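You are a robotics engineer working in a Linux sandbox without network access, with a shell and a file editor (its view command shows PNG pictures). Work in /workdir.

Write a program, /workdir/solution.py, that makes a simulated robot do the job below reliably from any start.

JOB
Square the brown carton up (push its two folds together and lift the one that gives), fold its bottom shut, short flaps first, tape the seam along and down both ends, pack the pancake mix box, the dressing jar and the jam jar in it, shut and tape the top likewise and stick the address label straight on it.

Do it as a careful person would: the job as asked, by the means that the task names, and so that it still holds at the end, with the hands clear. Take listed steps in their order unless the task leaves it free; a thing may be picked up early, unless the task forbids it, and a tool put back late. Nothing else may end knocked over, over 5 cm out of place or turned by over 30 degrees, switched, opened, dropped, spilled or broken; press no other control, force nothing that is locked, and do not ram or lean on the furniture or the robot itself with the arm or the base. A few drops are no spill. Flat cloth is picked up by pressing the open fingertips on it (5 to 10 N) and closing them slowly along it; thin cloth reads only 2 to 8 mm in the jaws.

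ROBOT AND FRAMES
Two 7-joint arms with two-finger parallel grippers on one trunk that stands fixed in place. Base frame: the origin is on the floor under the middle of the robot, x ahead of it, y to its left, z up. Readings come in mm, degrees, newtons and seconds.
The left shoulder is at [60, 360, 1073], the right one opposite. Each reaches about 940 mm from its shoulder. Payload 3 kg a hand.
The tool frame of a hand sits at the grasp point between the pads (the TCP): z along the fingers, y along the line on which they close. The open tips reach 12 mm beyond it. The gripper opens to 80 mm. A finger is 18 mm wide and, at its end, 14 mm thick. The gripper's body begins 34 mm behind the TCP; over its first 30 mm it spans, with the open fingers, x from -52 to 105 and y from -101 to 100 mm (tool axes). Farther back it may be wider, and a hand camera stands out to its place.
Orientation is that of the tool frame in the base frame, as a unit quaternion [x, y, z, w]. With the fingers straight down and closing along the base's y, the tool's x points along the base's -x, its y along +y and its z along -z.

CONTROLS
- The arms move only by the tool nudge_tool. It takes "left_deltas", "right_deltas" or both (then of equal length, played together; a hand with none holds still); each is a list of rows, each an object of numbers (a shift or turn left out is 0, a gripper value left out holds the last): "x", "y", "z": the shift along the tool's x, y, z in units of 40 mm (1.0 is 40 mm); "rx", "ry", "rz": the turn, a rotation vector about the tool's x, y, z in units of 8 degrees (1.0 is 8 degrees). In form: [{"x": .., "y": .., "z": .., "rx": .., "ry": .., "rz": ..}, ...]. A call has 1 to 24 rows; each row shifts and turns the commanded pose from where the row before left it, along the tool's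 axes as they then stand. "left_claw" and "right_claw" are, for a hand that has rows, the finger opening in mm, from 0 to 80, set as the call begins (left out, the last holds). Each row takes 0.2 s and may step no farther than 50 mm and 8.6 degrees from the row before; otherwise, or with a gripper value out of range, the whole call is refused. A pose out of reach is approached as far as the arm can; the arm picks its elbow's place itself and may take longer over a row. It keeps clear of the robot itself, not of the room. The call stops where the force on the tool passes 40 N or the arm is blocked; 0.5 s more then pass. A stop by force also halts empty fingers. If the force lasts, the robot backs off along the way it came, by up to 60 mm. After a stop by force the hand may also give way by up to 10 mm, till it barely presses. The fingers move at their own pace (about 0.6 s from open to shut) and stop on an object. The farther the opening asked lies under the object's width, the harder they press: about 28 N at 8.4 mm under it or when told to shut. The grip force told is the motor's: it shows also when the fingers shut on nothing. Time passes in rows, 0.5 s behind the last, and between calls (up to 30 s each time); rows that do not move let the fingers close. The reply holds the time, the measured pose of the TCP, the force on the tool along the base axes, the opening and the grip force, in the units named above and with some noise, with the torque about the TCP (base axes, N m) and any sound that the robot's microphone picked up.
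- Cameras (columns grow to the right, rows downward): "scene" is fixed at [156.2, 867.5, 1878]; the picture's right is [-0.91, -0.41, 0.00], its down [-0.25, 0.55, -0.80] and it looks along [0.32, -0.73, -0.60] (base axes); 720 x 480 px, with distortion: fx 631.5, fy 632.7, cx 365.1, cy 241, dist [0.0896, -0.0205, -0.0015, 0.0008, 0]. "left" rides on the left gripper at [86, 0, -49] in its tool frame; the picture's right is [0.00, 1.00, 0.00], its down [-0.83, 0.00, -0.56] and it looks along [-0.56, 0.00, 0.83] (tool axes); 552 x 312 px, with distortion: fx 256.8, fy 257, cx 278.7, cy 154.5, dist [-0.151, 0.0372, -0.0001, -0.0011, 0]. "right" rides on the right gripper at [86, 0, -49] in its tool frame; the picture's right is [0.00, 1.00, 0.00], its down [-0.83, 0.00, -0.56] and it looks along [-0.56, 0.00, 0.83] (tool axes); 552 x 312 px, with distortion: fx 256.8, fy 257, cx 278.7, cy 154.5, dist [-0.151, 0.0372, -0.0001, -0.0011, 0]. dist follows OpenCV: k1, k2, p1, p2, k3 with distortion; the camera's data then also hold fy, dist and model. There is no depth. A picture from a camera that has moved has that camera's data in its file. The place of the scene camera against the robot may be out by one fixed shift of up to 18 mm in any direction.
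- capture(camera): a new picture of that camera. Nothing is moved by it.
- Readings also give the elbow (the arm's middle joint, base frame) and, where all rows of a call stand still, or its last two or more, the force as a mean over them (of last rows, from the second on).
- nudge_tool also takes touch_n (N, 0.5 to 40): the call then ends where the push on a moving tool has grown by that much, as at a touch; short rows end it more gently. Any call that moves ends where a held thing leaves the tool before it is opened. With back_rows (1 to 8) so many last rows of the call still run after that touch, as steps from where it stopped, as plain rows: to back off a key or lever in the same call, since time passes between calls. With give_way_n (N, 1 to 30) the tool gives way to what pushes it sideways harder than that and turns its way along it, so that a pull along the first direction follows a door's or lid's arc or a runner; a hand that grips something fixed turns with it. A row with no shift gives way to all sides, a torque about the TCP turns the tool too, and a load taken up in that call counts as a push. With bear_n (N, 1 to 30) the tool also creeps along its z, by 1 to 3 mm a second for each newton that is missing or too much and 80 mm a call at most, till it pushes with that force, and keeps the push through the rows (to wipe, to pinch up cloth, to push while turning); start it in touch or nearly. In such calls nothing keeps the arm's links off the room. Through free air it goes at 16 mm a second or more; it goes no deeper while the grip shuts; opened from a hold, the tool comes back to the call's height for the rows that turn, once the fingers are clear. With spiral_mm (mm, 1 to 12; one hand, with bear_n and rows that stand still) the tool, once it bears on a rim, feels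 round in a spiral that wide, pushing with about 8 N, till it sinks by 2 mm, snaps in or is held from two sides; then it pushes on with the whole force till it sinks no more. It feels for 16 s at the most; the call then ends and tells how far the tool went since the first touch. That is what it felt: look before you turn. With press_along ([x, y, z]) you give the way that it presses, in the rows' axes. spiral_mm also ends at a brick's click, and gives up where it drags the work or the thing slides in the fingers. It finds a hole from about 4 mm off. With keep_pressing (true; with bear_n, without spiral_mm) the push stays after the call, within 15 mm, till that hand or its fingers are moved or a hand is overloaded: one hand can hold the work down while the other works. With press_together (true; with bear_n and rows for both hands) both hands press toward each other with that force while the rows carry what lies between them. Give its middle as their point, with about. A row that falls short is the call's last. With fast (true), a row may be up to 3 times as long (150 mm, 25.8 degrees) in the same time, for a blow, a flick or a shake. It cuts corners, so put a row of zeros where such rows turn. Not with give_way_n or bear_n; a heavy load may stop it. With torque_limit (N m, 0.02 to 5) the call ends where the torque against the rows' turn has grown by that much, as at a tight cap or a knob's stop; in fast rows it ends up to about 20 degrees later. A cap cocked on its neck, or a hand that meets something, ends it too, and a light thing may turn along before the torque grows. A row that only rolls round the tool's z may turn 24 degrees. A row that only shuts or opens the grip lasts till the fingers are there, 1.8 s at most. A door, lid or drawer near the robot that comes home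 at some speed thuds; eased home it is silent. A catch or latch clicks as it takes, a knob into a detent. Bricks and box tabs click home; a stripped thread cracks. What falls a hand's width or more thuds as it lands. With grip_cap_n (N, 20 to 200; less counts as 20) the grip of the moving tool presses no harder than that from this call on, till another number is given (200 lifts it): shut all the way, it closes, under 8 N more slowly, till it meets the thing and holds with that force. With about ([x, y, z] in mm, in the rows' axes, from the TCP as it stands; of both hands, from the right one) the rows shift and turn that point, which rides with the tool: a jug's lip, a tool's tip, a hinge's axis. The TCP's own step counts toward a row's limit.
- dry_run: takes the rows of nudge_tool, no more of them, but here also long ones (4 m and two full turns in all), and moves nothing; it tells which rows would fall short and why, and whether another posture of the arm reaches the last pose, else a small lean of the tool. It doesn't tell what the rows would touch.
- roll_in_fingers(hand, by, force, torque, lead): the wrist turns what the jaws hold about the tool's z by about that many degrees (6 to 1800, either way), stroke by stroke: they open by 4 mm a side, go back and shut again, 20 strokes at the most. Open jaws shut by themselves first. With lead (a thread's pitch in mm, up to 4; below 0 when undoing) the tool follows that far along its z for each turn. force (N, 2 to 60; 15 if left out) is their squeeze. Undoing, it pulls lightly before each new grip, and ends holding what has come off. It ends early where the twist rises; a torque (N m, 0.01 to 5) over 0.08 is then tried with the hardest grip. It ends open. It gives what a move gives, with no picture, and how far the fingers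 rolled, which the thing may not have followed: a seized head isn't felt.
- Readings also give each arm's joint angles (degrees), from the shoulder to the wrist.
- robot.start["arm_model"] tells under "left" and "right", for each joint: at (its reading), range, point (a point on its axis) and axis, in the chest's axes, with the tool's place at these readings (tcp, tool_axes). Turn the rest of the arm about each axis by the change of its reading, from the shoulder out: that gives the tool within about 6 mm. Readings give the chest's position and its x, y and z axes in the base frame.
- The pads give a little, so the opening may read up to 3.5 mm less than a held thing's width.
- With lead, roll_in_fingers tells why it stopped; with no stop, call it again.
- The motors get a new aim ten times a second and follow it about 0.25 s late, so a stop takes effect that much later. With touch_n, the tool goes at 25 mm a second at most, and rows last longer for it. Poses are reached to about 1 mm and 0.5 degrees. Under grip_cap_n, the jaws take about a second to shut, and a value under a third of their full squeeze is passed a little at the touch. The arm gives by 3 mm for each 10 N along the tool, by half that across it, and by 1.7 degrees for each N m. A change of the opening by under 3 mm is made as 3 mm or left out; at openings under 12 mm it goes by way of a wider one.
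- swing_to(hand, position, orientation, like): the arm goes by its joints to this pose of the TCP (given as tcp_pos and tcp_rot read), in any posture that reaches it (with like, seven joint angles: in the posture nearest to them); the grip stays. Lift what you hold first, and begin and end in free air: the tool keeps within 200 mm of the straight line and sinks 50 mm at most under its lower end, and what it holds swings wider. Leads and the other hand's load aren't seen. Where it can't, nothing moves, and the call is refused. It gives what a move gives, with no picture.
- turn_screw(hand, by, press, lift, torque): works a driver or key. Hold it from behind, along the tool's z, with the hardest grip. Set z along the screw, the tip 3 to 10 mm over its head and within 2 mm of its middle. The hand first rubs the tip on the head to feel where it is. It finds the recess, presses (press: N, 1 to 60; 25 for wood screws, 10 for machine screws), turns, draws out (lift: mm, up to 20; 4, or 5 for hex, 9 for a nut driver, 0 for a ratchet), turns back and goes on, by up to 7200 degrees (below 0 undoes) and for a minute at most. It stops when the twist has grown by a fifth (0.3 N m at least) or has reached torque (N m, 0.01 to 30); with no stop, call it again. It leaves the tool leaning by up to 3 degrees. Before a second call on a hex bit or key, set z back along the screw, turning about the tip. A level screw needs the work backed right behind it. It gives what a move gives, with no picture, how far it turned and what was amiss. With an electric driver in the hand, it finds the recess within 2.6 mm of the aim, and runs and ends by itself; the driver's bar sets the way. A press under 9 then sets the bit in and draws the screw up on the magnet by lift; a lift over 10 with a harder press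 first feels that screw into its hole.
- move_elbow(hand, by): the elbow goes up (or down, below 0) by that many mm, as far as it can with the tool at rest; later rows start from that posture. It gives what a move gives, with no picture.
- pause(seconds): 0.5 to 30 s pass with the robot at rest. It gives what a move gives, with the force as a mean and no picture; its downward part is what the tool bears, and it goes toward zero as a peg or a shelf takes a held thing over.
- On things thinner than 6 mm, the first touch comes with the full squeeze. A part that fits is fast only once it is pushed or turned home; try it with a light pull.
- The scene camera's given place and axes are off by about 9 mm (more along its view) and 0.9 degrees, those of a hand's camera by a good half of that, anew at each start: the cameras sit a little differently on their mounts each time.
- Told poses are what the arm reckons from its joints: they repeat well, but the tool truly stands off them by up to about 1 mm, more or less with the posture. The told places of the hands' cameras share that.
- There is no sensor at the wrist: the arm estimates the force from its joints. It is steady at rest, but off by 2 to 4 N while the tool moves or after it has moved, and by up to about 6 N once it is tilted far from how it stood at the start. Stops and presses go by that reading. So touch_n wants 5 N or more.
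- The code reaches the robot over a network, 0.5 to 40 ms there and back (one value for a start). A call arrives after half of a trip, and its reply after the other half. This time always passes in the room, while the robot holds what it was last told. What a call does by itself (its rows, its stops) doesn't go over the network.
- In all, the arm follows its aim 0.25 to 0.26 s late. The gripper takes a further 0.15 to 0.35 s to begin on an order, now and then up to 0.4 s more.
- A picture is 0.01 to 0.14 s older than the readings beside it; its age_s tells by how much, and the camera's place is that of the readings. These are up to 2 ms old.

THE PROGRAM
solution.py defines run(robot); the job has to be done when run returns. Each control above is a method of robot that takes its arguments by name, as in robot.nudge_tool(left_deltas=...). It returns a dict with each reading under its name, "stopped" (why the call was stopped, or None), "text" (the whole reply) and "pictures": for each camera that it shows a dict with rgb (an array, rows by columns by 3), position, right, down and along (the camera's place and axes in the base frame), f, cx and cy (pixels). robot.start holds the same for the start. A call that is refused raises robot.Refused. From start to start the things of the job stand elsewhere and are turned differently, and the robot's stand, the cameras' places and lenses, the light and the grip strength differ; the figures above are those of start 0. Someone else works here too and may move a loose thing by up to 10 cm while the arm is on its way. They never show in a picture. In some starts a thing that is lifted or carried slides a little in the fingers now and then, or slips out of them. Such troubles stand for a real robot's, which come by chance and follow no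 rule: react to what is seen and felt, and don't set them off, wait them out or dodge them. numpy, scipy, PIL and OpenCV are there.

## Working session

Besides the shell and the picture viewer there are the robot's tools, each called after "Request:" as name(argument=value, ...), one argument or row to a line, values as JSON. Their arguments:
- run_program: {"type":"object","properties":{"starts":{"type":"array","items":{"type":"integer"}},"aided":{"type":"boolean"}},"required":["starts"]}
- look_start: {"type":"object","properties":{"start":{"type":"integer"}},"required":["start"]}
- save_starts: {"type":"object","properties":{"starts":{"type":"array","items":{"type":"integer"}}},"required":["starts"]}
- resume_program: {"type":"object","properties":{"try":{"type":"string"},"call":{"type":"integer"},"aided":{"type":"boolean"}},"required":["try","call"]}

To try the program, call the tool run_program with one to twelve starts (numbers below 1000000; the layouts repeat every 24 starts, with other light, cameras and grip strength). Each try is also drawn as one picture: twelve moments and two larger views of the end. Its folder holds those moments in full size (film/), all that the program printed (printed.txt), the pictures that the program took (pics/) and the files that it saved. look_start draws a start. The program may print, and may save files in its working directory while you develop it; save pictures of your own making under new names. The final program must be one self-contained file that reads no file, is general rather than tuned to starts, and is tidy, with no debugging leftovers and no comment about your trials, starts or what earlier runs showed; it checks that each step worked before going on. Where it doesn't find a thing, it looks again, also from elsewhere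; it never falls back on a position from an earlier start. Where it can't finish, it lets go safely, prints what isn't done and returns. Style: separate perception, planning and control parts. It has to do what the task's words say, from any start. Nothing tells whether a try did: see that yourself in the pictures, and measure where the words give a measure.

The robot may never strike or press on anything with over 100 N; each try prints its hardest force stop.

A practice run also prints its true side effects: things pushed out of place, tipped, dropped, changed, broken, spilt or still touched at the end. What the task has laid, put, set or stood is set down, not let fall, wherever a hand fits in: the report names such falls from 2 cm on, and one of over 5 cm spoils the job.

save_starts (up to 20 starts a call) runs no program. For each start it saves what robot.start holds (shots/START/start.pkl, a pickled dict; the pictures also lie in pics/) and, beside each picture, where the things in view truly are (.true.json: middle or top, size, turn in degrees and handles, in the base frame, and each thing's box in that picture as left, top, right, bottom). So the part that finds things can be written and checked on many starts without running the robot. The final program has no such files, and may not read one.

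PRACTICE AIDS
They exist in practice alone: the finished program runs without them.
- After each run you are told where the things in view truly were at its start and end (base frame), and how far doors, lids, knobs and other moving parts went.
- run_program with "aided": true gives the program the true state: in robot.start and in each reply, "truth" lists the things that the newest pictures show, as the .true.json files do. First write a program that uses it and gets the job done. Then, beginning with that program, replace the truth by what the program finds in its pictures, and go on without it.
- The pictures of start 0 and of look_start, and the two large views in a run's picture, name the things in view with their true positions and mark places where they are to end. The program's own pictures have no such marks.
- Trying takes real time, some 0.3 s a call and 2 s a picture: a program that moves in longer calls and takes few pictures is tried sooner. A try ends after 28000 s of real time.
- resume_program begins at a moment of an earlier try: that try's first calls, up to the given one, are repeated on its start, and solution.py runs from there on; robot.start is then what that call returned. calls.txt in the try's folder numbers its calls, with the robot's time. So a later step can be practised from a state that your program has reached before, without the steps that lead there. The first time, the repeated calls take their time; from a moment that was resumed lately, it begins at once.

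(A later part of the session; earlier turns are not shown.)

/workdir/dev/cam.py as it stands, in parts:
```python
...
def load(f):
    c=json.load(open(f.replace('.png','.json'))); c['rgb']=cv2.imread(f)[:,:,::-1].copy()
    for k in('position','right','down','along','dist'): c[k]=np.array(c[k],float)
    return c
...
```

```bash
cd /workdir; cat src/30_arms.py
```

```text
# =============================================================================================
# Planning: the arms
# =============================================================================================

TIP_CAMERA_SIDE, TIP_FAR_SIDE = vec(9, 0, 12), vec(-9, 0, 12)      # edges of the fingertips, tool frame
HAND_BALLS = np.array(                                             # x, y, z, radius in the tool frame
    [(0, y, -56, 24) for y in range(-80, 81, 20)]
    + [(0, -45, -85, 30), (0, 0, -85, 32), (0, 45, -85, 30), (-38, 0, -58, 19), (-38, 0, -72, 19),
       (88, 0, -62, 25), (52, 0, -75, 15), (0, 0, -125, 46), (0, -55, -122, 32), (0, 55, -122, 32),
       (0, 0, -170, 48), (0, 0, -210, 54)], float)
STRAIGHT_ELBOW = 30            # the fourth joint's reading when the arm is stretched
ENOUGH_MARGIN = 22             # degrees from the joints' limits beyond which nothing is gained
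ENOUGH_ROOM = 25               # mm from obstacles beyond which nothing is gained


def finger_balls(opening):
    return np.array([(0, side * (opening / 2 + out), z, radius) for side in (-1, 1)
                     for out, z, radius in ((7, 3, 9), (9, -10, 11), (13, -24, 13))], float)


class Arm:
    """The kinematics of one arm, worked out for many postures at once."""

    def __init__(self, model, chest):
        self.zero = np.array(model['at'], float)
        self.limits = np.array(model['range'], float)
        self.limits[3, 0] = STRAIGHT_ELBOW
        self.points = chest.outer(model['point'])
        self.axes = np.array([unit(chest.R @ axis) for axis in model['axis']])
        self.tool = chest @ Pose(model['tcp'], np.array(model['tool_axes'], float).T)
        self.cross = np.array([np.cross(np.eye(3), axis) for axis in self.axes])
        self.shoulder = self.points[0]

    def chain(self, q):
        """The tool's places and orientations, and the joints' points and axes."""
        angles = np.radians(q - self.zero)[:, :, None, None]
        spins = np.eye(3) + np.sin(angles) * self.cross + (1 - np.cos(angles)) * (self.cross @ self.cross)
        R, t = np.broadcast_to(np.eye(3), (len(q), 3, 3)), np.zeros((len(q), 3))
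        points, directions = np.empty((len(q), 7, 3)), np.empty((len(q), 7, 3))
        for i in range(7):
            points[:, i], directions[:, i] = R @ self.points[i] + t, R @ self.axes[i]
            R = R @ spins[:, i]
            t = points[:, i] - R @ self.points[i]
        return R @ self.tool.p + t, R @ self.tool.R, points, directions

    def nearer(self, q, pose):
        """The least joint motion toward a pose, and how far off the tool was (mm)."""
        p, R, points, directions = self.chain(q)
        Q = pose.R @ R.transpose(0, 2, 1)
        spin = np.stack([Q[:, 2, 1] - Q[:, 1, 2], Q[:, 0, 2] - Q[:, 2, 0], Q[:, 1, 0] - Q[:, 0, 1]], 1) / 2
        size = np.linalg.norm(spin, axis=1) + 1e-12
        spin *= (np.arctan2(size, (np.trace(Q, axis1=1, axis2=2) - 1) / 2) / size)[:, None]
        error = np.hstack([(pose.p - p) / 300, spin])
        J = np.concatenate([np.cross(directions, p[:, None] - points) / 300, directions], 2)
        step = np.degrees(J @ np.linalg.solve(J.transpose(0, 2, 1) @ J + 4e-4 * np.eye(6), error[:, :, None]))[:, :, 0]
        step *= np.minimum(1, 25 / (np.abs(step).max(axis=1, keepdims=True) + 1e-9))
        return q + step, 300 * np.linalg.norm(error, axis=1)

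    def postures(self, pose, count=90):
        """Different postures that reach a pose."""
        q = np.random.RandomState(0).uniform(self.limits[:, 0] * 0.85, self.limits[:, 1] * 0.85, (count, 7))
        q[:, 1], q[:, 3] = np.abs(q[:, 1]) * 0.8, 100
        for _ in range(32):
            q, off = self.nearer(q, pose)
            q = np.clip(q, self.limits[:, 0] + 4, self.limits[:, 1] - 4)
        kept = []
        for posture in q[off < 1]:
            if all(np.abs(posture - other).max() > 8 for other in kept):
                kept.append(posture)
        return np.array(kept).reshape(-1, 7)

    def follow(self, q, path):
        """The postures along a path (steps, postures, joints) and each one's least margin to the limits."""
        trail, lost = [q], np.zeros(len(q), bool)
        for pose in subdivide([path], 35, 9)[0]:
            for _ in range(3):
                q, off = self.nearer(q, pose)
            lost |= (off > 3) | (np.abs(q - trail[-1]).max(axis=1) > 35)
            trail.append(q)
            if lost.all():
                break
        trail = np.array(trail)
        return trail, np.where(lost, -99, self.margin(trail).min(axis=0))

    def margin(self, q):
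        return np.minimum(q - self.limits[:, 0], self.limits[:, 1] - q).min(axis=-1)

    def balls(self, q, extra=np.zeros((0, 4))):
        """The middles and radii of balls that cover forearm, wrist, hand and what rides on the tool."""
        p, R, points, directions = self.chain(q)
        riding = np.vstack([HAND_BALLS, extra])
        elbow, wrist, across = points[:, 3], points[:, 5], directions[:, 5]
        links = [(wrist, 58), (wrist + 70 * across, 52), (wrist + (elbow - wrist) * 0.25 + 60 * across, 48),
                 ((elbow + wrist) / 2, 62), (wrist + (elbow - wrist) * 0.75, 66), (elbow, 80)]
        middles = np.concatenate([p[:, None] + riding[:, :3] @ R.transpose(0, 2, 1),
                                  np.stack([middle for middle, _ in links], 1)], 1)
        return middles, np.concatenate([riding[:, 3], [radius for _, radius in links]])

    def room(self, trail, solids, extra=np.zeros((0, 4)), other=None):
        """For each posture's trail, the least distance to the solids and to the other arm's balls."""
        middles, radii = self.balls(trail.reshape(-1, 7), extra)
        least = np.full(len(middles), 999.0)
        for solid in solids:
            least = np.minimum(least, (solid.distance(middles) - radii).min(axis=1))
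        if other is not None:
            for middle, radius in zip(*other):
                least = np.minimum(least, (np.linalg.norm(middles - middle, axis=2) - radii).min(axis=1) - radius - 15)
        return least.reshape(trail.shape[:2]).min(axis=0)

    def rate(self, q, path, solids, extra=np.zeros((0, 4)), other=None):
        """How well each posture follows a path; at 0 it meets a limit or an obstacle."""
        if not len(q):
            return np.zeros(0)
        trail, margin = self.follow(q, path)
        score = np.minimum(margin, ENOUGH_MARGIN)
        able = margin > 0
        if able.any():
            room = self.room(trail[:, able], solids, extra, other)
            score[able] = np.minimum(score[able], 3 + room) + np.minimum(room, ENOUGH_ROOM) / 10 + score[able] / 10
        return score

    def best_rating(self, path, solids=(), extra=np.zeros((0, 4))):
        return self.rate(self.postures(path[0]), path, solids, extra).max(initial=-99)


def tilt_and_twist(R):
    """An orientation as a tilt from straight down (rotation vector) and a twist about the fingers."""
    axis = np.cross(-Z, R[:, 2])
    size = np.linalg.norm(axis)
    tilt = axis / size * math.atan2(size, -R[2, 2]) if size > 1e-9 else np.zeros(3)
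    return tilt, bearing((DOWN.T @ from_rotvec(-tilt) @ R)[:, 0])


def crossings(start, end):
    """Ways from one pose to another that keep the fingers as low as they can, twisting either way round."""
    (tilt0, twist0), (tilt1, twist1) = tilt_and_twist(start.R), tilt_and_twist(end.R)
    short = wrap(twist1 - twist0)
    for twist in (short, short - math.copysign(360, short)):
        if abs(twist) < 320:
            count = max(3, math.ceil(abs(twist) / 30))
            yield [Pose(start.p + (end.p - start.p) * share,
                        from_rotvec(tilt0 + (tilt1 - tilt0) * share) @ DOWN @ turn(Z, twist0 + twist * share))
                   for share in np.linspace(0, 1, count + 1)]


class Routes:
    """Finds ways through free air for one arm, from where it stands."""

    HEIGHTS = (0, 960, 1040, 1120)
    GOOD = 18

    def __init__(self, arm, q, start, solids, extra, other):
        self.arm, self.q, self.start = arm, q, start
        self.solids, self.extra, self.other = solids, extra, other

    def toward(self, path, path_solids):
        """Yields (poses before a swing, the swing's posture or None, poses after), the best first."""
        found, tried = [], set()
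        for height in self.HEIGHTS:
            lifted, hover = (pose.at_height(max(height, pose.p[2])) for pose in (self.start, path[0]))
            if (lifted.p[2], hover.p[2]) in tried:
                continue
            tried.add((lifted.p[2], hover.p[2]))
            for crossing in self.direct(lifted, hover):
                way = crossing + [path[0]]
                rating, q = self.travel(self.q, [self.start] + way)
                if rating[0] > 0:
                    rating = min(rating[0], self.arm.rate(q, path, path_solids)[0])
                    if rating >= self.GOOD:
                        yield [], None, way
                    else:
                        found.append((rating, ([], None, way)))
            if height > 1000:
                found += self.swings(lifted, hover, path, path_solids)
        found.sort(key=lambda entry: -entry[0])
        yield from (route for rating, route in found[:8] if rating > 0)

    def direct(self, lifted, hover):
        """Straight crossings, then ones that bend toward the robot or away from it."""
        for bend in (0, -110, 70):
            for crossing in crossings(lifted, hover):
                shares = np.linspace(0, 1, len(crossing))
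                outward = unit(level((lifted.p + hover.p) / 2 - self.arm.shoulder))
                yield [pose.moved(outward * bend * sin(180 * share)) for pose, share in zip(crossing, shares)]

    def travel(self, q, way):
        """Rates a way through free air.  Where it starts or ends near something, it may stay that near."""
        trail, margin = self.arm.follow(q, way)
        if (margin <= 0).all():
            return margin, trail[-1]
        return np.minimum(np.minimum(margin + 8, 30), self.clearness(trail)), trail[-1]

    def clearness(self, trail):
        room, *ends = (self.arm.room(part, self.solids, self.extra, self.other) for part in (trail, trail[:1], trail[-1:]))
        return np.where(room >= np.minimum(*ends) - 1, 30, room - 6)

    def swings(self, lifted, hover, path, path_solids):
        rating, q = self.travel(self.q, [self.start, lifted])
        postures = self.arm.postures(hover)
        if rating[0] <= 0 or not len(postures):
            return []
        ratings, arrived = self.travel(postures, [hover, path[0]])
        ratings = np.minimum(ratings, self.arm.rate(arrived, path, path_solids))
        trail = q + (postures - q) * np.linspace(0, 1, 25)[:, None, None]
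        ratings = np.minimum(ratings, self.clearness(trail) - 8) - np.abs(postures - q).max(axis=1) / 60
        return [(rating, ([lifted], posture, [hover, path[0]])) for rating, posture in zip(ratings, postures)]
```

```bash
cd /workdir; cat src/40_plans.py src/50_body.py dev/harness.py tmp/mk2.sh
```

```text
# =============================================================================================
# Planning: the paths of the steps
# =============================================================================================

SIDES = {'left': 1, 'right': -1}
LONG_WALLS = {'left': LEFT, 'right': RIGHT}


def ramp(x, xs, ys):
    return float(np.interp(x, xs, ys))


def span(first, last, step):
    return np.linspace(first, last, 1 + max(1, math.ceil(abs(last - first) / step)))


def by_hand(pairs):
    return {hand: [pair[hand] for pair in pairs] for hand in pairs[0]}


# ---- squaring the carton up

def fold_grip(floor, skew, left_push, right_push):
    """Fingertips in the notches of both folds.  The left hand leans out as the wall rises toward its camera."""
    lean = ramp(skew, (15, 30, 45, 60, 70, 90), (10, 12, 25, 38, 45, 63))
    left_height = max(CARD, 1.5 + 18 * sin(lean), 2 + 61 * sin(lean) - 56 * cos(lean))
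    crease = floor.at(0, -LENGTH / 2, CARD)
    left = crease + floor.y * math.sqrt(LENGTH ** 2 - (left_height - CARD) ** 2) + Z * (left_height - CARD)
    right = crease + (Z * sin(skew) - floor.y * cos(skew)) * (WIDTH - right_push)
    return {'left': Pose.touching(left + unit(right - left) * left_push, leaning(-floor.y, lean), TIP_CAMERA_SIDE),
            'right': Pose.touching(right, leaning(floor.y, 10), TIP_CAMERA_SIDE)}


def fold_approach(floor):
    apart = fold_grip(floor, 2, -7, -7)
    return {hand: [pose.raised(110), pose.raised(12), pose] for hand, pose in apart.items()}


def fold_lift(start, goal):
    """The folds are pushed together and the right one is lifted, while the carton is slid to its goal."""
    pairs = [fold_grip(start, 2, 8, 8)]
    for skew in span(6, 90, 4):
        push = ramp(skew, (6, 15, 30, 45, 70, 78), (8, 6, 4, 3, 3, 1))
        pairs.append(fold_grip(start.toward(goal, ramp(skew, (20, 86), (0, 1))), skew, push, push))
    return by_hand(pairs + [fold_grip(goal, 90, 1, 4)])


def fold_release(floor):
    pose = fold_grip(floor, 90, 1, 4)['left']
    return [pose.moved(floor.y * 8 - Z * 3), pose.moved(floor.y * 22 - Z * 2), pose.moved(floor.y * 45 + Z * 60),
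            pose.moved(floor.y * 60 + Z * 200)]


def fold_arc(floor, first, last):
    """The right fingertips alone carry their fold on, bearing on it so that the carton stays put."""
    return [fold_grip(floor, skew, 0, ramp(skew, (90, 115, 133), (4, 2.5, 1.5)) if last > first else -1)['right']
            for skew in span(first, last, 4)]


# ---- standing it up

def flap_pinch(carton, yaw, camera):
    """A level hand on the edge of the uppermost flap of the lying tube."""
    flap = carton.flap(LEFT)
    pointing = turn(Z, yaw) @ -flap.z
    return Pose(flap.at(0, 0, FLAP - 11), axes(pointing, camera * np.cross(Z, pointing)))


def standing_up(carton, place):
    """The carton's poses from lying to standing on its flaps at a place."""
    floor, poses = carton.floor(), []
    swivel = wrap(place.yaw - floor.yaw + 90, 180)
    swivel += 180 if swivel < 0 else 0
    for share in np.linspace(0, 1, 13):
        tip = 90 * ramp(share, (0, 0.7), (0, 1))
        under = (WIDTH / 2 + CARD) * cos(tip) + ON_FLAPS * sin(tip)
        middle = floor.p + (place.p - floor.p) * share + Z * (under + 25)
        poses.append(Pose(middle, turn(Z, swivel * ramp(share, (0.1, 1), (0, 1))) @ turn(floor.y, tip) @ carton.pose.R))
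    return poses + [poses[-1].raised(-19), poses[-1].raised(-26.5)]


# ---- folding the flaps

def short_fold(carton, wall, angle, press):
    """The shut right fingertips ride on the free edge of a short flap."""
    inward = -carton.wall(wall).y
    edge = carton.flap(wall, min(angle, 90)).at(0, CARD / 2, FLAP) + carton.pose.y * 15 - inward * 6
    sunk = press + 56 * math.tan(math.radians(max(0, angle - 90)))
    return Pose.touching(edge - Z * sunk, leaning(carton.pose.y, 28), TIP_FAR_SIDE)


def short_folding(carton, wall):
    first = carton.upper[wall]
    touch = short_fold(carton, wall, first, 0)
    fold = [short_fold(carton, wall, angle, ramp(angle, (-30, 0, 20, 45, 90), (3, 4.5, 4.5, 2, 0.5)))
            for angle in span(first, 110, 5)]
    back = [short_fold(carton, wall, angle, -2) for angle in span(100, 40, 10)]
    return [touch.raised(35), touch.raised(4)], fold, back + [back[-1].raised(40)]


def short_hold(carton):
    """The open right fingertips hold both short flaps down."""
    return Pose.touching(carton.pose.at(0, 15, SHORT_HINGE + CARD / 2 - 0.5), leaning(carton.pose.y, 28), TIP_FAR_SIDE)


def long_fold(carton, hand, angle, press):
    """Shut fingertips ride on the free edge of a long flap; the left ones keep clear of the holding hand."""
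    along, out, back = (-85, 35, 35) if hand == 'left' else (0, 30, 5)
    box, wall = carton.pose, LONG_WALLS[hand]
    pointing = -Z - carton.wall(wall).y * math.tan(math.radians(out)) + box.x * math.tan(math.radians(back))
    edge = carton.flap(wall, angle).at(0, CARD / 2, FLAP) + box.x * along
    return Pose.touching(edge - Z * press, axes(pointing, -box.x), TIP_CAMERA_SIDE)


def long_folding(carton, hand, first, last):
    return [long_fold(carton, hand, angle, ramp(angle, (-30, 0, 20, 45, 90), (3, 4.5, 5.5, 2.5, 0)))
            for angle in span(first, last, 5)]


def long_leaving(carton, hand):
    back = [long_fold(carton, hand, angle, -2) for angle in span(80, 30, 10)]
    return back + [back[-1].raised(50)]


def seam_press(carton, depth=7):
    """The left fingertips astride the seam."""
    lid = carton.lid()
    forward = turn(Z, -35) @ lid.x
    return Pose.touching(lid.at(-35, 0, -depth), axes(forward * sin(25) - Z * cos(25), -forward), TIP_CAMERA_SIDE)


def side_press(carton, depth=9):
    """The left fingertips on the left flap, beside the gun's track."""
    lid = carton.lid()
    return Pose.touching(lid.at(20, 52, -depth), leaning(lid.y, -45), TIP_CAMERA_SIDE)


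# ---- turning it over

def wall_press(middle, side, angle, cone, press):
    """Fingertips on a long wall; the wrist points toward the robot at angle 0 and straight up at 90."""
    outward = side * middle.y
    wrist = outward * sin(cone) + (Z * sin(angle) - middle.x * cos(angle)) * cos(cone)
    return Pose.touching(middle.p + outward * (WIDTH / 2 + CARD - press), axes(-wrist, outward), TIP_FAR_SIDE)


def squeeze(middle, turned, press):
    """The left fingertips are a pivot; the open right ones turn the carton about it."""
    return {'left': wall_press(middle, 1, 75, 50, press), 'right': wall_press(middle, -1, 35 + turned, 45, press)}


def quarter_turn(start, goal, below, beside):
    """Both hands' poses for a quarter turn; the carton reaches below and beside the pivot by so much."""
    pairs = [squeeze(start, 0, 4), squeeze(start.raised(12), 0, 4)]
    for turned in span(0, 90, 7.5):
        height = start.p[2] - below + below * cos(turned) + beside * sin(turned) + 14
        pairs.append(squeeze(start.toward(goal, turned / 90).at_height(height), turned, 4))
    return by_hand(pairs + [squeeze(goal.raised(5), 90, 4), squeeze(goal.raised(-0.5), 90, 4)])


# ---- opening the top out for packing

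def flap_push(flap, R, reach, face):
    """The fingertips' nearest edge on a flap's inner (-1) or outer (+1) face."""
    tip = min((TIP_CAMERA_SIDE, TIP_FAR_SIDE), key=lambda tip: face * (R @ tip) @ flap.y)
    return Pose.touching(flap.at(0, face * CARD / 2, reach), R, tip)


def long_spread(carton, angle):
    lean = ramp(-angle, (0, 40, 90), (22, 20, 8))
    return {hand: flap_push(carton.flap(wall, angle), leaning(carton.wall(wall).y, -lean), 63, -1)
            for hand, wall in LONG_WALLS.items()}


def short_spread(carton, angle):
    return {hand: flap_push(carton.flap(wall, angle), leaning(-carton.pose.x, lean), 58, -1)
            for hand, wall, lean in (('left', NEAR, -18), ('right', FAR, -3))}


def long_gather(carton, angle, lean=35):
    """The fingers lift the spread long flaps by their edges, then push on their outer faces."""
    poses = {}
    for hand, wall in LONG_WALLS.items():
        flap, R = carton.flap(wall, angle), leaning(carton.wall(wall).y, -lean)
        poses[hand] = (Pose.touching(flap.at(0, CARD / 2, FLAP), R, TIP_FAR_SIDE - 14 * Z) if angle < -lean
                       else Pose.touching(flap.at(0, CARD / 2, FLAP - 14), R, TIP_FAR_SIDE))
    return poses


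# ---- taping

GUN_HOLD = Pose(GUN_GRIP, axes(-Z, -X))


def gun_pose(lid, along, height, pitch):
    """The gun with its roller's middle at this place over the seam, its handle raised by pitch."""
    forward, up = lid.x * cos(pitch) - Z * sin(pitch), lid.x * sin(pitch) + Z * cos(pitch)
    return Pose.touching(lid.at(along, 0, height), np.column_stack([forward, up, np.cross(forward, up)]), GUN_ROLLER)


def tape_track(bite=4.5, down=56):
    """Stretches of (along, height, pitch) of the roller: up the far end, along the seam, down the near end."""
    end, gap = LENGTH / 2 + CARD, ROLLER_RADIUS - bite
    far = [(end + gap, height, 100) for height in span(-down, 0, 10)]
    far += [(end + ramp(a, (0, 90), (gap, 11)) * cos(a), ramp(a, (0, 90), (gap, 11)) * sin(a), 100 - a * 25 / 90)
            for a in span(15, 90, 15)]
    top = [(along, 11, ramp(along, (-end, end), (35, 75))) for along in span(end, -end, 12)]
    near = [(-end - ramp(a, (0, 90), (11, gap)) * sin(a), ramp(a, (0, 90), (11, gap)) * cos(a), 35 - a * 50 / 90)
            for a in span(10, 90, 10)]
    near += [(-end - gap, height, -15) for height in span(-8, -down, 10)]
    return far, top, near


def cutting_track(down=56):
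    """The roller backs off the near end and the handle rises, till the blade faces the wall."""
    return [(-135, -down, pitch) for pitch in span(-15, 55, 7)]


class Room:
    """What is known to stand where."""

    def __init__(self):
        self.places = {}
        self.carton = None

    def solids(self, *but):
        found = [solid.placed(pose) for name, pose in self.places.items() if name not in but for solid in SHAPES[name]]
        return found + (self.carton.solids() if self.carton and CARTON not in but else [])


# =============================================================================================
# Control: moving the arms
# =============================================================================================

class Body:
    """The robot's readings and its plain moves."""

    def __init__(self, robot):
        self.robot = robot
        self.reading = dict(robot.start)
        self.aim = {hand: self.pose(hand) for hand in HANDS}
        self.sounds = []

    def note(self, reply):
        self.reading.update(reply)
        self.sounds += [word for word in ('rip', 'snap', 'thud') for line in reply['text'].split('\n')
                        if line.startswith('heard') for _ in range(line.count(word))]
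        return reply

    def pose(self, hand):
        *axis, w = self.reading[hand + '_tcp_rot']
        size = np.linalg.norm(axis) + 1e-12
        return Pose(self.reading[hand + '_tcp_pos'], from_rotvec(np.array(axis) / size * 2 * math.atan2(size, w)))

    def force(self, hand):
        return np.array(self.reading[hand + '_contact_force'], float)

    def joints(self, hand):
        return np.array([self.reading[hand + '_joint angles']], float)

    def opening(self, hand):
        return self.reading[hand + '_width']

    @staticmethod
    def rows(start, path):
        rows = []
        for before, after in zip([start] + path, path):
            change = before.inverse() @ after
            values = np.concatenate([change.p / 40, np.degrees(to_rotvec(change.R)) / 8])
            rows.append(dict(zip(('x', 'y', 'z', 'rx', 'ry', 'rz'), values.tolist())))
        return rows

    def move(self, paths, step=45, swivel=8, claws=None, slack=15, **options):
        """Takes the hands through equally long lists of poses.  Returns whether a touch ended the move."""
        hands = list(paths)
        filled = dict(zip(hands, subdivide([[self.aim[hand]] + list(paths[hand]) for hand in hands], step, swivel)))
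        openings = {hand + '_claw': float(width) for hand, width in (claws or {}).items()}
        for first in range(0, len(filled[hands[0]]), 24):
            parts = {hand: filled[hand][first:first + 24] for hand in hands}
            deltas = {hand + '_deltas': self.rows(self.aim[hand], parts[hand]) for hand in hands}
            reply = self.note(self.robot.nudge_tool(**deltas, **openings, **options))
            short = [hand for hand in hands if self.pose(hand).distance_to(parts[hand][-1]) > slack
                     or self.pose(hand).angle_to(parts[hand][-1]) > 8]
            for hand in hands:
                self.aim[hand] = self.pose(hand) if reply['stopped'] or hand in short else parts[hand][-1]
            if reply['stopped'] and 'touch_n' in options:
                return True
            if reply['stopped'] or short:
                raise Trouble(reply['stopped'] or 'the %s hand fell short' % short[0])
        return False

    def go(self, hand, *path, claw=None, **options):
        return self.move({hand: path}, claws=None if claw is None else {hand: claw}, **options)

    def grip(self, hand, width):
        self.note(self.robot.nudge_tool(**{hand + '_deltas': [{}], hand + '_claw': float(width)}))
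        return self.opening(hand)

    def rest(self, seconds=0.5):
        self.note(self.robot.pause(seconds=seconds))

    def swing(self, hand, pose, posture):
        spin = to_rotvec(pose.R)
        angle = np.linalg.norm(spin) + 1e-12
        quaternion = (spin / angle * math.sin(angle / 2)).tolist() + [math.cos(angle / 2)]
        reply = self.note(self.robot.swing_to(hand=hand, position=pose.p.tolist(), orientation=quaternion,
                                              like=posture.tolist()))
        self.aim[hand] = self.pose(hand)
        if reply['stopped']:
            raise Trouble(reply['stopped'])

    def falls_short(self, hand, path):
        """Whether the robot itself expects this hand to fall short somewhere on a path."""
        rows = self.rows(self.aim[hand], list(path)[:24])
        try:
            return 'fall short' in self.robot.dry_run(**{hand + '_deltas': rows})['text']
        except self.robot.Refused:
            return False


class Mover:
    """Brings a hand through free air to where a path begins, in a posture that can follow the path."""

    def __init__(self, body, room):
        self.body, self.room = body, room
        chest = Pose(body.reading['chest position'], np.array(body.reading['chest axes'], float).T)
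        self.arms = {hand: Arm(body.reading['arm_model'][hand], chest) for hand in HANDS}
        self.loads = {hand: np.zeros((0, 4)) for hand in HANDS}

    def other_arm(self, hand):
        other = HANDS[1 - HANDS.index(hand)]
        middles, radii = self.arms[other].balls(self.body.joints(other), self.loads[other])
        return middles[0], radii

    def reach(self, hand, path, handled=(), claw=None, step=45):
        """Goes to path[0].  The things named in handled may be touched by the rest of the path."""
        if claw is not None and abs(claw - self.body.opening(hand)) > 3:
            self.body.grip(hand, claw)
        extra = np.vstack([self.loads[hand], finger_balls(self.body.opening(hand))])
        routes = Routes(self.arms[hand], self.body.joints(hand), self.body.aim[hand], self.room.solids(), extra,
                        self.other_arm(hand))
        for before, posture, after in routes.toward(list(path), self.room.solids(*handled)):
            if posture is None and self.body.falls_short(hand, after):
                continue
            if posture is not None:
                if before:
                    self.body.go(hand, *before, step=step)
                try:
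                    self.body.swing(hand, after[0], posture)
                except self.body.robot.Refused:
                    continue
            self.body.go(hand, *after, step=step)
            return
        raise Trouble('the %s hand finds no way there' % hand)


import time, json
np.set_printoptions(precision=1, suppress=True, linewidth=200)
class Dev:
    def __init__(s, robot):
        s.body = b = Body(robot); s.room = Room(); s.mover = Mover(b, s.room); s.T = {}; s.seen = set()
        note = b.note
        def noted(rep):
            for t in rep.get('truth', []): s.T[t['name']] = t
            if rep.get('pictures'): s.seen = {t['name'] for t in rep.get('truth', [])}
            for l in rep['text'].split('\n'):
                if l.startswith('heard'): print('   ', l)
            return note(rep)
        b.note = noted; noted(robot.start); b.rest(); b.aim = {h: b.pose(h) for h in HANDS}
        s.room.things['table'] = [block((545, 1042), (-797, 150), (700, 740))]
        s.room.things['wall'] = [block((1045, 1500), (-2000, 2000), (0, 2500))]
        s.room.things['leaflet'] = [block((903, 1045), (-330, 90), (740, 1030))]
        s.room.things['feeder'] = [block((630, 775), (-675, -555), (740, 818))]
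    def cap(s, c='scene'): return s.body.note(s.body.robot.capture(camera=c))
    def st(s, tag):
        b = s.body; print(tag, 't%.0f' % b.reading['clock'], *[f"{h[0].upper()} {b.pose(h).p} F{b.force(h)} w{b.opening(h)}" for h in HANDS])
    def show(s, tag, cam='scene', only='top'):
        s.cap(cam); s.st(tag); t = s.T['brown carton']
        print('     ', t['centre'], t['yaw'], t['tilt'], '' if 'brown carton' in s.seen else 'OLD', ' '.join(''.join(w[0] for w in n.split()[2:]) + '=%.0f' % t['now'] for n, t in sorted(s.T.items()) if 'now' in t and n in s.seen and only in n))
    def thing(s, n):
        t = s.T[n]; return Pose.upright(t['centre'], t['yaw'])
    def rim(s, z=844):
        t = s.T['brown carton']; p = Pose.upright(t['centre'], t['yaw']); yaw = wrap(t['yaw'], 180)
        c = p.at(0, 76.75 if abs(wrap(t['yaw'])) < 90 else -76.75, 0); c[2] = z
        return Pose.upright(c, yaw)
#!/bin/bash
cd /workdir; cat src/*.py dev/harness.py > solution.py; cat >> solution.py; python3 -m py_compile solution.py
```

```bash
cd /workdir; cat dev/box.py; ls runs | tr '\n' ' '; ls runs/048_start11 runs/048_start11/*/ | head -40; cat dev/cam.py
```

```text
class Box:
    def __init__(s, c, yaw, zl):
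        a = math.radians(yaw); s.ex = A(math.cos(a), math.sin(a), 0); s.ey = A(-math.sin(a), math.cos(a), 0); s.c = A(c[0], c[1], zl)
    def at(s, x, y, z=0): return s.c + s.ex * x + s.ey * y + Z * z
def truebox(b, zl=918):
    T = b.T; p = np.array(T['brown carton']['centre']); a = T['brown carton']['yaw']
    bx = Box(p, a, zl); bx.c = bx.c + bx.ey * 76.75
    print('  box', bx.c, a); return bx
def flapedge(hinge, inw, a):
    f = math.radians(a); n = -inw * math.cos(f) + Z * math.sin(f); d = inw * math.sin(f) + Z * math.cos(f)
    return hinge + d * 76 + n * 3.5
def shortpose(bx, end, a, press, lam=28, lat=15):
    R = lean(bx.ey, lam); inw = -end * bx.ex; hinge = bx.at(end * 105, lat, -4.5)
    e = flapedge(hinge, inw, a) - inw * 6
    if a > 90:
        e = flapedge(hinge, inw, 90) - inw * 6; e[2] -= 56 * math.tan(math.radians(a - 90))
    return e - Z * press - R @ A(-9, 0, 12), R
def longpose(bx, side, a, press, x=-70, out=30, back=5):
    inw = -side * bx.ey; hinge = bx.at(x, side * 75, 0)
    z = unit(-Z + inw * math.tan(math.radians(out)) + bx.ex * math.tan(math.radians(back)))
    R = frame(z, x=-bx.ex)
    return flapedge(hinge, inw, a) - Z * press - R @ A(9, 0, 12), R
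def dry(b, h, poses):
    rep = b.r.dry_run(**{h + '_deltas': b.rows(*b.cmd[h], poses)})
    return rep['text'].replace('\n', ' | ')[:420]
def seampose(bx, x, z, lam=25, az=35):
    d = rot(Z, -az) @ bx.ex
    R = frame(d * math.sin(math.radians(lam)) - Z * math.cos(math.radians(lam)), x=-d)
    return bx.at(x, 0, z) - R @ A(9, 0, 12), R
def rollpose(bx, x, z, pitch):
    p, R = gunpose(bx.at(x, 0, z), pitch, -bx.ex); return p - R[:, 2] * 2, R
def split(R):
    """swing (rotation vector from straight down) and twist about the tool's z"""
    z = R[:, 2]; ax = np.cross(-Z, z); n = np.linalg.norm(ax)
    sw = ax / n * math.atan2(n, -z[2]) if n > 1e-9 else np.zeros(3)
    T = DOWN.T @ cv2.Rodrigues(-sw)[0] @ R
    return sw, math.degrees(math.atan2(T[1, 0], T[0, 0]))
def join(sw, tw): return cv2.Rodrigues(np.asarray(sw, float))[0] @ DOWN @ rot(Z, tw)
def travel(b, h, poses, via=(), claw=None, step=45, turn=8):
    arm = arms(b)[h]; q = np.array(b.last[h + '_joint angles']); p0, R0 = b.cmd[h]; p1, R1 = poses[0]
    (s0, t0), (s1, t1) = split(R0), split(R1); best = None
    pts = [p0] + [np.asarray(v, float) for v in via] + [np.asarray(p1, float)]
    for k in (0, -1, 1):
        dt = (t1 - t0 + 180) % 360 - 180 + 360 * k
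        if abs(dt) > 335: continue
        path = []
        for i in range(1, len(pts)):
            turning = i == min(2, len(pts) - 1); n = max(1, math.ceil(abs(dt) / 30), 4) if turning else 1
            for j in range(1, n + 1):
                f = j / n if turning else float(i > 2)
                path.append((pts[i - 1] + (pts[i] - pts[i - 1]) * j / n, join(s0 + (s1 - s0) * f, t0 + dt * f)))
        qs, m = arm.track(q, path + list(poses[1:]))
        if qs is not None and (best is None or min(m, 20) - abs(dt) / 100 > best[0]): best = min(m, 20) - abs(dt) / 100, path, dt, m, qs[-1]
    if best is None: raise RuntimeError('no way')
    print('  travel', h, round(best[2]), round(best[3]))
    return b.go(step, turn, {} if claw is None else {h: claw}, **{h: best[1]})
def sidepose(bx, x, z, lat=52, lam=45):
    R = frame(-bx.ey * math.sin(math.radians(lam)) - Z * math.cos(math.radians(lam)), x=bx.ey)
    return bx.at(x, lat, z) - R @ A(9, 0, 12), R
def sqpose(c, n, ax, ang, press, cone=45):
    """fingertips on a wall with outward normal n at point c; ang 0: wrist toward -ax, 90: wrist up"""
    a = math.radians(ang); w = -ax * math.cos(a) + Z * math.sin(a); k = math.radians(cone)
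    z = -(n * math.sin(k) + w * math.cos(k)); R = frame(z, x=n)
    return c - n * press - R @ A(-9, 0, 12), R
def enter2(b, h, poses, hi, claw=None):
    """swing to the free pose hi in a posture from which poses can be followed"""
    arm = arms(b)[h]; q = np.array(b.last[h + '_joint angles'])
    best = arm.plan([hi] + list(poses), q, n=20)
    print('  plan', h, best and (best[1].round(), round(best[2])))
    if claw is not None: b.grip(h, claw)
    b.swing(h, *hi, like=[float(v) for v in best[1]])
    print('  swung', b.last[h + '_joint angles'])
def upbox(b):
    T = b.T; p = np.array(T['brown carton']['centre']); a = T['brown carton']['yaw'] - 180
    bx = Box(p, a, 843); bx.c = bx.c + bx.ey * 76.75
    print('  box', bx.c, a); return bx
def spreadpose(bx, side, a, lam, r=64, x=0):
    """fingertips on the inner face of a long flap that stands a degrees outward"""
    out = side * bx.ey; f = math.radians(a)
    d = out * math.sin(f) + Z * math.cos(f); R = frame(-out * math.sin(math.radians(lam)) - Z * math.cos(math.radians(lam)), x=out)
    n = out * math.cos(f) - Z * math.sin(f)
    sup = max((R @ A(sx, 0, 12) for sx in (9, -9)), key=lambda v: v @ n)
    return bx.at(x, side * 75, 0) + d * r - sup, R
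def endpose(bx, end, a, R, r=58):
    out = end * bx.ex; f = math.radians(a)
    d = out * math.sin(f) + Z * math.cos(f); n = out * math.cos(f) - Z * math.sin(f)
    sup = max((R @ A(sx, 0, 12) for sx in (9, -9)), key=lambda v: v @ n)
    return bx.at(end * 105, 0, -3.5) + d * r - sup, R
def camlean(camdir, deg):
    """camera toward camdir, raised by deg"""
    return lean(unit(camdir), deg)
002_start1 004_start8 005_start0 005_start1 005_start10 005_start12 005_start13 005_start15 005_start16 005_start2 005_start3 005_start4 005_start5 005_start6 006_start1 007_start7 008_start11 009_start11 010_start11 011_start11 012_start1 013_start1 014_start11 015_start1 016_start1 017_start11 018_start11 019_start11 020_start11 021_start11 022_start11 023_start11 024_start11 025_start11 026_start11 027_start11 028_start11 029_start11 030_start11 031_start11 032_start11 033_start11 034_start11 035_start11 036_start11 037_start11 038_start11 039_start11 040_start11 041_start11 042_start11 043_start11 044_start11 045_start11 046_start11 047_start11 048_start11 049_start4 050_start11 051_start11 runs/048_start11:
calls.txt
film
film.png
pics
printed.txt
solution.py

runs/048_start11/film/:
00_508s.png
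01_531s.png
02_532s.png
03_532s.png
04_540s.png
05_547s.png
06_550s.png
07_553s.png
08_575s.png
09_575s.png
10_578s.png
11_578s.png

runs/048_start11/pics/:
484_scene.json
484_scene.png
486_scene.json
486_scene.png
491_scene.json
491_scene.png
494_scene.json
494_scene.png
497_scene.json
497_scene.png
499_scene.json
499_scene.png
509_scene.json
509_scene.png
510_right.json
510_right.png
513_scene.json
import numpy as np, json, cv2
def load(f):
    c=json.load(open(f.replace('.png','.json'))); c['rgb']=cv2.imread(f)[:,:,::-1].copy()
    for k in('position','right','down','along','dist'): c[k]=np.array(c[k],float)
    return c
def K(c): return np.array([[c['f'],0,c['cx']],[0,c['fy'],c['cy']],[0,0,1]])
def project(c,P):
    P=np.asarray(P,float); d=(P-c['position'])@np.array([c['right'],c['down'],c['along']]).T
    z=np.maximum(d[...,2],1e-6); x=d[...,0]/z; y=d[...,1]/z; r=x*x+y*y; k1,k2,p1,p2,k3=c['dist']
    s=1+k1*r+k2*r*r+k3*r**3
    return np.stack([c['f']*(x*s+2*p1*x*y+p2*(r+2*x*x))+c['cx'],c['fy']*(y*s+p1*(r+2*y*y)+2*p2*x*y)+c['cy']],-1)
def ray(c,uv):
    n=cv2.undistortPointsIter(np.asarray(uv,float).reshape(-1,1,2),K(c),c['dist'],None,None,(3,30,1e-6)).reshape(-1,2)
    return np.c_[n,np.ones(len(n))]@np.array([c['right'],c['down'],c['along']])
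def onz(c,uv,z):
    r=ray(c,uv); return c['position']+r*((z-c['position'][2])/r[:,2])[:,None]
def ortho(c,o,u,v,w,h,s=1.0):
    i,j=np.meshgrid(np.arange(int(w*s))/s,np.arange(int(h*s))/s)
    uv=project(c,np.asarray(o,float)+i[...,None]*np.asarray(u,float)+j[...,None]*np.asarray(v,float)).astype(np.float32)
    return cv2.remap(c['rgb'],uv[...,0],uv[...,1],cv2.INTER_CUBIC)
```

```bash
cd /workdir; python3 -c "
import json,pickle
d=pickle.load(open('shots/11/start.pkl','rb'))
print(d.keys())
print(d['text'][:1500] if 'text' in d else '')
import glob
for f in sorted(glob.glob('shots/11/pics/*true.json')):
    print(f)
    for t in json.load(open(f)) if isinstance(json.load(open(f)),list) else json.load(open(f)).get('things',[]):
        print('  ',t)
" | cut -c1-330 | head -60
```

```text
dict_keys(['stopped', 'text', 'clock', 'left_tcp_pos', 'left_tcp_rot', 'left_contact_force', 'left_wrist_torque', 'left_width', 'left_grip_force', 'left_joint angles', 'left_elbow', 'right_tcp_pos', 'right_tcp_rot', 'right_contact_force', 'right_wrist_torque', 'right_width', 'right_grip_force', 'right_joint angles', 'right_elbow
clock: 0.0
left_tcp_pos: [620.4, 137.2, 1056.0]
left_tcp_rot: [0.0, 1.0, 0.0, 0.0]
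left_contact_force: [0.0, 0.0, 0.0]
left_wrist_torque: [0.0, 0.0, 0.0]
left_width: 80.0
left_grip_force: 0.1
left_joint angles: [17.6, 10.2, 4.4, 107.7, -0.9, 62.1, 22.3]
left_elbow: [188.0, 313.1, 1370.1]
right_tcp_pos: [416.8, -349.8, 1047.5]
right_tcp_rot: [0.0, 1.0, 0.0, 0.001]
right_contact_force: [0.0, 0.0, 0.0]
right_wrist_torque: [0.0, 0.0, 0.0]
right_width: 80.0
right_grip_force: 0.1
right_joint angles: [0.9, -32.9, 0.8, 154.2, 0.4, 58.7, 1.2]
right_elbow: [-42.0, -359.9, 1383.0]
chest position: [-0.0, 0.1, 1073.2]
chest axes: [[1.0, 0.0, 0.0], [0.0, 1.0, 0.0], [0.0, 0.0, 1.0]]
shots/11/pics/000_left.true.json
   {'name': 'brown carton', 'centre': [707.0, -255.0, 742.0], 'size': [210.0, 101.0, 4.0], 'yaw': -90.0, 'tilt': 0, 'foot_top_z': [740.0, 743.0], 'box': [14, 90, 120, 147]}
   {'name': 'pancake mix box', 'centre': [578.0, 11.0, 761.0], 'size': [105.0, 54.0, 42.0], 'yaw': 94.0, 'tilt': 0, 'foot_top_z': [740.0, 782.0], 'box': [131, 11, 229, 67]}
   {'name': 'brown carton inside', 'top': [662.0, -255.0, 818.0], 'size': [198.0, 138.0], 'yaw': -90.0}
   {'name': 'dressing jar', 'centre': [779.0, -50.0, 772.0], 'size': [50.0, 50.0, 65.0], 'yaw': 37.0, 'tilt': 0, 'foot_top_z': [740.0, 805.0], 'box': [146, 144, 187, 189]}
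   {'name': 'jam jar', 'centre': [723.0, 80.0, 772.0], 'size': [50.0, 50.0, 65.0], 'yaw': -146.0, 'tilt': 0, 'foot_top_z': [740.0, 805.0], 'box': [221, 114, 259, 162]}
   {'name': 'address label', 'centre': [687.0, -615.0, 815.0], 'size': [76.0, 114.0, 0.0], 'yaw': -90.0, 'tilt': 0, 'foot_top_z': [814.0, 816.0]}
   {'name': 'brown carton back bottom flap', 'centre': [618.0, -405.0, 751.0], 'handles': [[588.0, -439.0, 751.0]], 'moves': 'turns', 'axis': [0.0, -1.0, 0.0], 'pivot': [656.0, -405.0, 751.0], 'now': 0.0, 'shut_open': [90.0, 0.0], 'box': [-4, 65, 16, 98]}
   {'name': 'brown carton right bottom flap', 'centre': [622.0, -435.0, 744.0], 'handles': [[592.0, -411.0, 744.0]], 'moves': 'turns', 'axis': [0.0, 1.0, -0.03], 'pivot': [660.0, -435.0, 744.0], 'now': -0.0, 'shut_open': [90.0, 0.0]}
   {'name': 'brown carton front bottom flap', 'centre': [618.0, -255.0, 742.0], 'handles': [[588.0, -221.0, 742.0]], 'moves': 'turns', 'axis': [0.0, 1.0, 0.0], 'pivot': [656.0, -255.0, 742.0], 'now': 0.0, 'shut_open': [90.0, 0.0], 'box': [-4, 41, 101, 96]}
   {'name': 'brown carton left bottom flap', 'centre': [622.0, -225.0, 748.0], 'handles': [[592.0, -249.0, 749.0]], 'moves': 'turns', 'axis': [0.0, -1.0, 0.03], 'pivot': [660.0, -225.0, 748.0], 'now': 0.0, 'shut_open': [90.0, 0.0], 'box': [-4, 45, 100, 100]}
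   {'name': 'brown carton back wall', 'centre': [707.0, -405.0, 751.0], 'moves': 'turns', 'axis': [-1.0, 0.0, 0.0], 'pivot': [707.0, -510.0, 749.0], 'now': 178.0, 'shut_open': [90.0, 0.0], 'box': [-4, 95, 47, 149]}
   {'name': 'brown carton right wall', 'centre': [707.0, -435.0, 744.0], 'moves': 'turns', 'axis': [-1.0, 0.0, 0.0], 'pivot': [707.0, -360.0, 743.0], 'now': 2.0, 'shut_open': [90.0, 0.0]}
   {'name': 'brown carton left wall', 'centre': [707.0, -225.0, 748.0], 'moves': 'turns', 'axis': [-1.0, 0.0, 0.0], 'pivot': [707.0, -300.0, 749.0], 'now': 2.0, 'shut_open': [90.0, 0.0], 'box': [17, 93, 119, 147]}
shots/11/pics/000_right.true.json
   {'name': 'brown carton', 'centre': [707.0, -255.0, 742.0], 'size': [210.0, 101.0, 4.0], 'yaw': -90.0, 'tilt': 0, 'foot_top_z': [740.0, 743.0]}
   {'name': 'pancake mix box', 'centre': [578.0, 11.0, 761.0], 'size': [105.0, 54.0, 42.0], 'yaw': 94.0, 'tilt': 0, 'foot_top_z': [740.0, 782.0], 'box': [441, 144, 515, 185]}
   {'name': 'brown carton inside', 'top': [662.0, -255.0, 818.0], 'size': [198.0, 138.0], 'yaw': -90.0}
   {'name': 'dressing jar', 'centre': [779.0, -50.0, 772.0], 'size': [50.0, 50.0, 65.0], 'yaw': 37.0, 'tilt': 0, 'foot_top_z': [740.0, 805.0], 'box': [399, 223, 434, 261]}
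   {'name': 'jam jar', 'centre': [723.0, 80.0, 772.0], 'size': [50.0, 50.0, 65.0], 'yaw': -146.0, 'tilt': 0, 'foot_top_z': [740.0, 805.0], 'box': [459, 202, 499, 242]}
   {'name': 'address label', 'centre': [687.0, -615.0, 815.0], 'size': [76.0, 114.0, 0.0], 'yaw': -90.0, 'tilt': 0, 'foot_top_z': [814.0, 816.0], 'box': [103, 208, 154, 250]}
   {'name': 'brown carton back bottom flap', 'centre': [618.0, -405.0, 751.0], 'handles': [[588.0, -439.0, 751.0]], 'moves': 'turns', 'axis': [0.0, -1.0, 0.0], 'pivot': [656.0, -405.0, 751.0], 'now': 0.0, 'shut_open': [90.0, 0.0], 'box': [188, 162, 307, 197]}
   {'name': 'brown carton right bottom flap', 'centre': [622.0, -435.0, 744.0], 'handles': [[592.0, -411.0, 744.0]], 'moves': 'turns', 'axis': [0.0, 1.0, -0.03], 'pivot': [660.0, -435.0, 744.0], 'now': -0.0, 'shut_open': [90.0, 0.0]}
   {'name': 'brown carton front bottom flap', 'centre': [618.0, -255.0, 742.0], 'handles': [[588.0, -221.0, 742.0]], 'moves': 'turns', 'axis': [0.0, 1.0, 0.0], 'pivot': [656.0, -255.0, 742.0], 'now': 0.0, 'shut_open': [90.0, 0.0], 'box': [275, 159, 390, 193]}
   {'name': 'brown carton left bottom flap', 'centre': [622.0, -225.0, 748.0], 'handles': [[592.0, -249.0, 749.0]], 'moves': 'turns', 'axis': [0.0, -1.0, 0.03], 'pivot': [660.0, -225.0, 748.0], 'now': 0.0, 'shut_open': [90.0, 0.0], 'box': [307, 162, 391, 198]}
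   {'name': 'brown carton back wall', 'centre': [707.0, -405.0, 751.0], 'moves': 'turns', 'axis': [-1.0, 0.0, 0.0], 'pivot': [707.0, -510.0, 749.0], 'now': 178.0, 'shut_open': [90.0, 0.0], 'box': [194, 194, 306, 231]}
   {'name': 'brown carton right wall', 'centre': [707.0, -435.0, 744.0], 'moves': 'turns', 'axis': [-1.0, 0.0, 0.0], 'pivot': [707.0, -360.0, 743.0], 'now': 2.0, 'shut_open': [90.0, 0.0]}
   {'name': 'brown carton left wall', 'centre': [707.0, -225.0, 748.0], 'moves': 'turns', 'axis': [-1.0, 0.0, 0.0], 'pivot': [707.0, -300.0, 749.0], 'now': 2.0, 'shut_open': [90.0, 0.0], 'box': [303, 194, 382, 230]}
shots/11/pics/000_scene.true.json
   {'name': 'brown carton', 'centre': [707.0, -255.0, 742.0], 'size': [210.0, 101.0, 4.0], 'yaw': -90.0, 'tilt': 0, 'foot_top_z': [740.0, 743.0]}
   {'name': 'pancake mix box', 'centre': [578.0, 11.0, 761.0], 'size': [105.0, 54.0, 42.0], 'yaw': 94.0, 'tilt': 0, 'foot_top_z': [740.0, 782.0]}
   {'name': 'brown carton inside', 'top': [662.0, -255.0, 818.0], 'size': [198.0, 138.0], 'yaw': -90.0}
   {'name': 'dressing jar', 'centre': [779.0, -50.0, 772.0], 'size': [50.0, 50.0, 65.0], 'yaw': 37.0, 'tilt': 0, 'foot_top_z': [740.0, 805.0], 'box': [289, 193, 315, 229]}
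   {'name': 'jam jar', 'centre': [723.0, 80.0, 772.0], 'size': [50.0, 50.0, 65.0], 'yaw': -146.0, 'tilt': 0, 'foot_top_z': [740.0, 805.0], 'box': [233, 180, 261, 215]}
   {'name': 'address label', 'centre': [687.0, -615.0, 815.0], 'size': [76.0, 114.0, 0.0], 'yaw': -90.0, 'tilt': 0, 'foot_top_z': [814.0, 816.0], 'box': [444, 347, 540, 429]}
   {'name': 'brown carton back bottom flap', 'centre': [618.0, -405.0, 751.0], 'handles': [[588.0, -439.0, 751.0]], 'moves': 'turns', 'axis': [0.0, -1.0, 0.0], 'pivot': [656.0, -405.0, 751.0], 'now': 0.0, 'shut_open': [90.0, 0.0], 'box': [301, 308, 418, 408]}
   {'name': 'brown carton right bottom flap', 'centre': [622.0, -435.0, 744.0], 'handles': [[592.0, -411.0, 744.0]], 'moves': 'turns', 'axis': [0.0, 1.0, -0.03], 'pivot': [660.0, -435.0, 744.0], 'now': -0.0, 'shut_open': [90.0, 0.0], 'box': [385, 378, 418, 408]}
   {'name': 'brown carton front bottom flap', 'centre': [618.0, -255.0, 742.0], 'handles': [[588.0, -221.0, 742.0]], 'moves': 'turns', 'axis': [0.0, 1.0, 0.0], 'pivot': [656.0, -255.0, 742.0], 'now': 0.0, 'shut_open': [90.0, 0.0], 'box': [253, 289, 333, 353]}
   {'name': 'brown carton left bottom flap', 'centre': [622.0, -225.0, 748.0], 'handles': [[592.0, -249.0, 749.0]], 'moves': 'turns', 'axis': [0.0, -1.0, 0.03], 'pivot': [660.0, -225.0, 748.0], 'now': 0.0, 'shut_open': [90.0, 0.0], 'box': [255, 269, 334, 329]}
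   {'name': 'brown carton back wall', 'centre': [707.0, -405.0, 751.0], 'moves': 'turns', 'axis': [-1.0, 0.0, 0.0], 'pivot': [707.0, -510.0, 749.0], 'now': 178.0, 'shut_open': [90.0, 0.0], 'box': [333, 281, 461, 380]}
```

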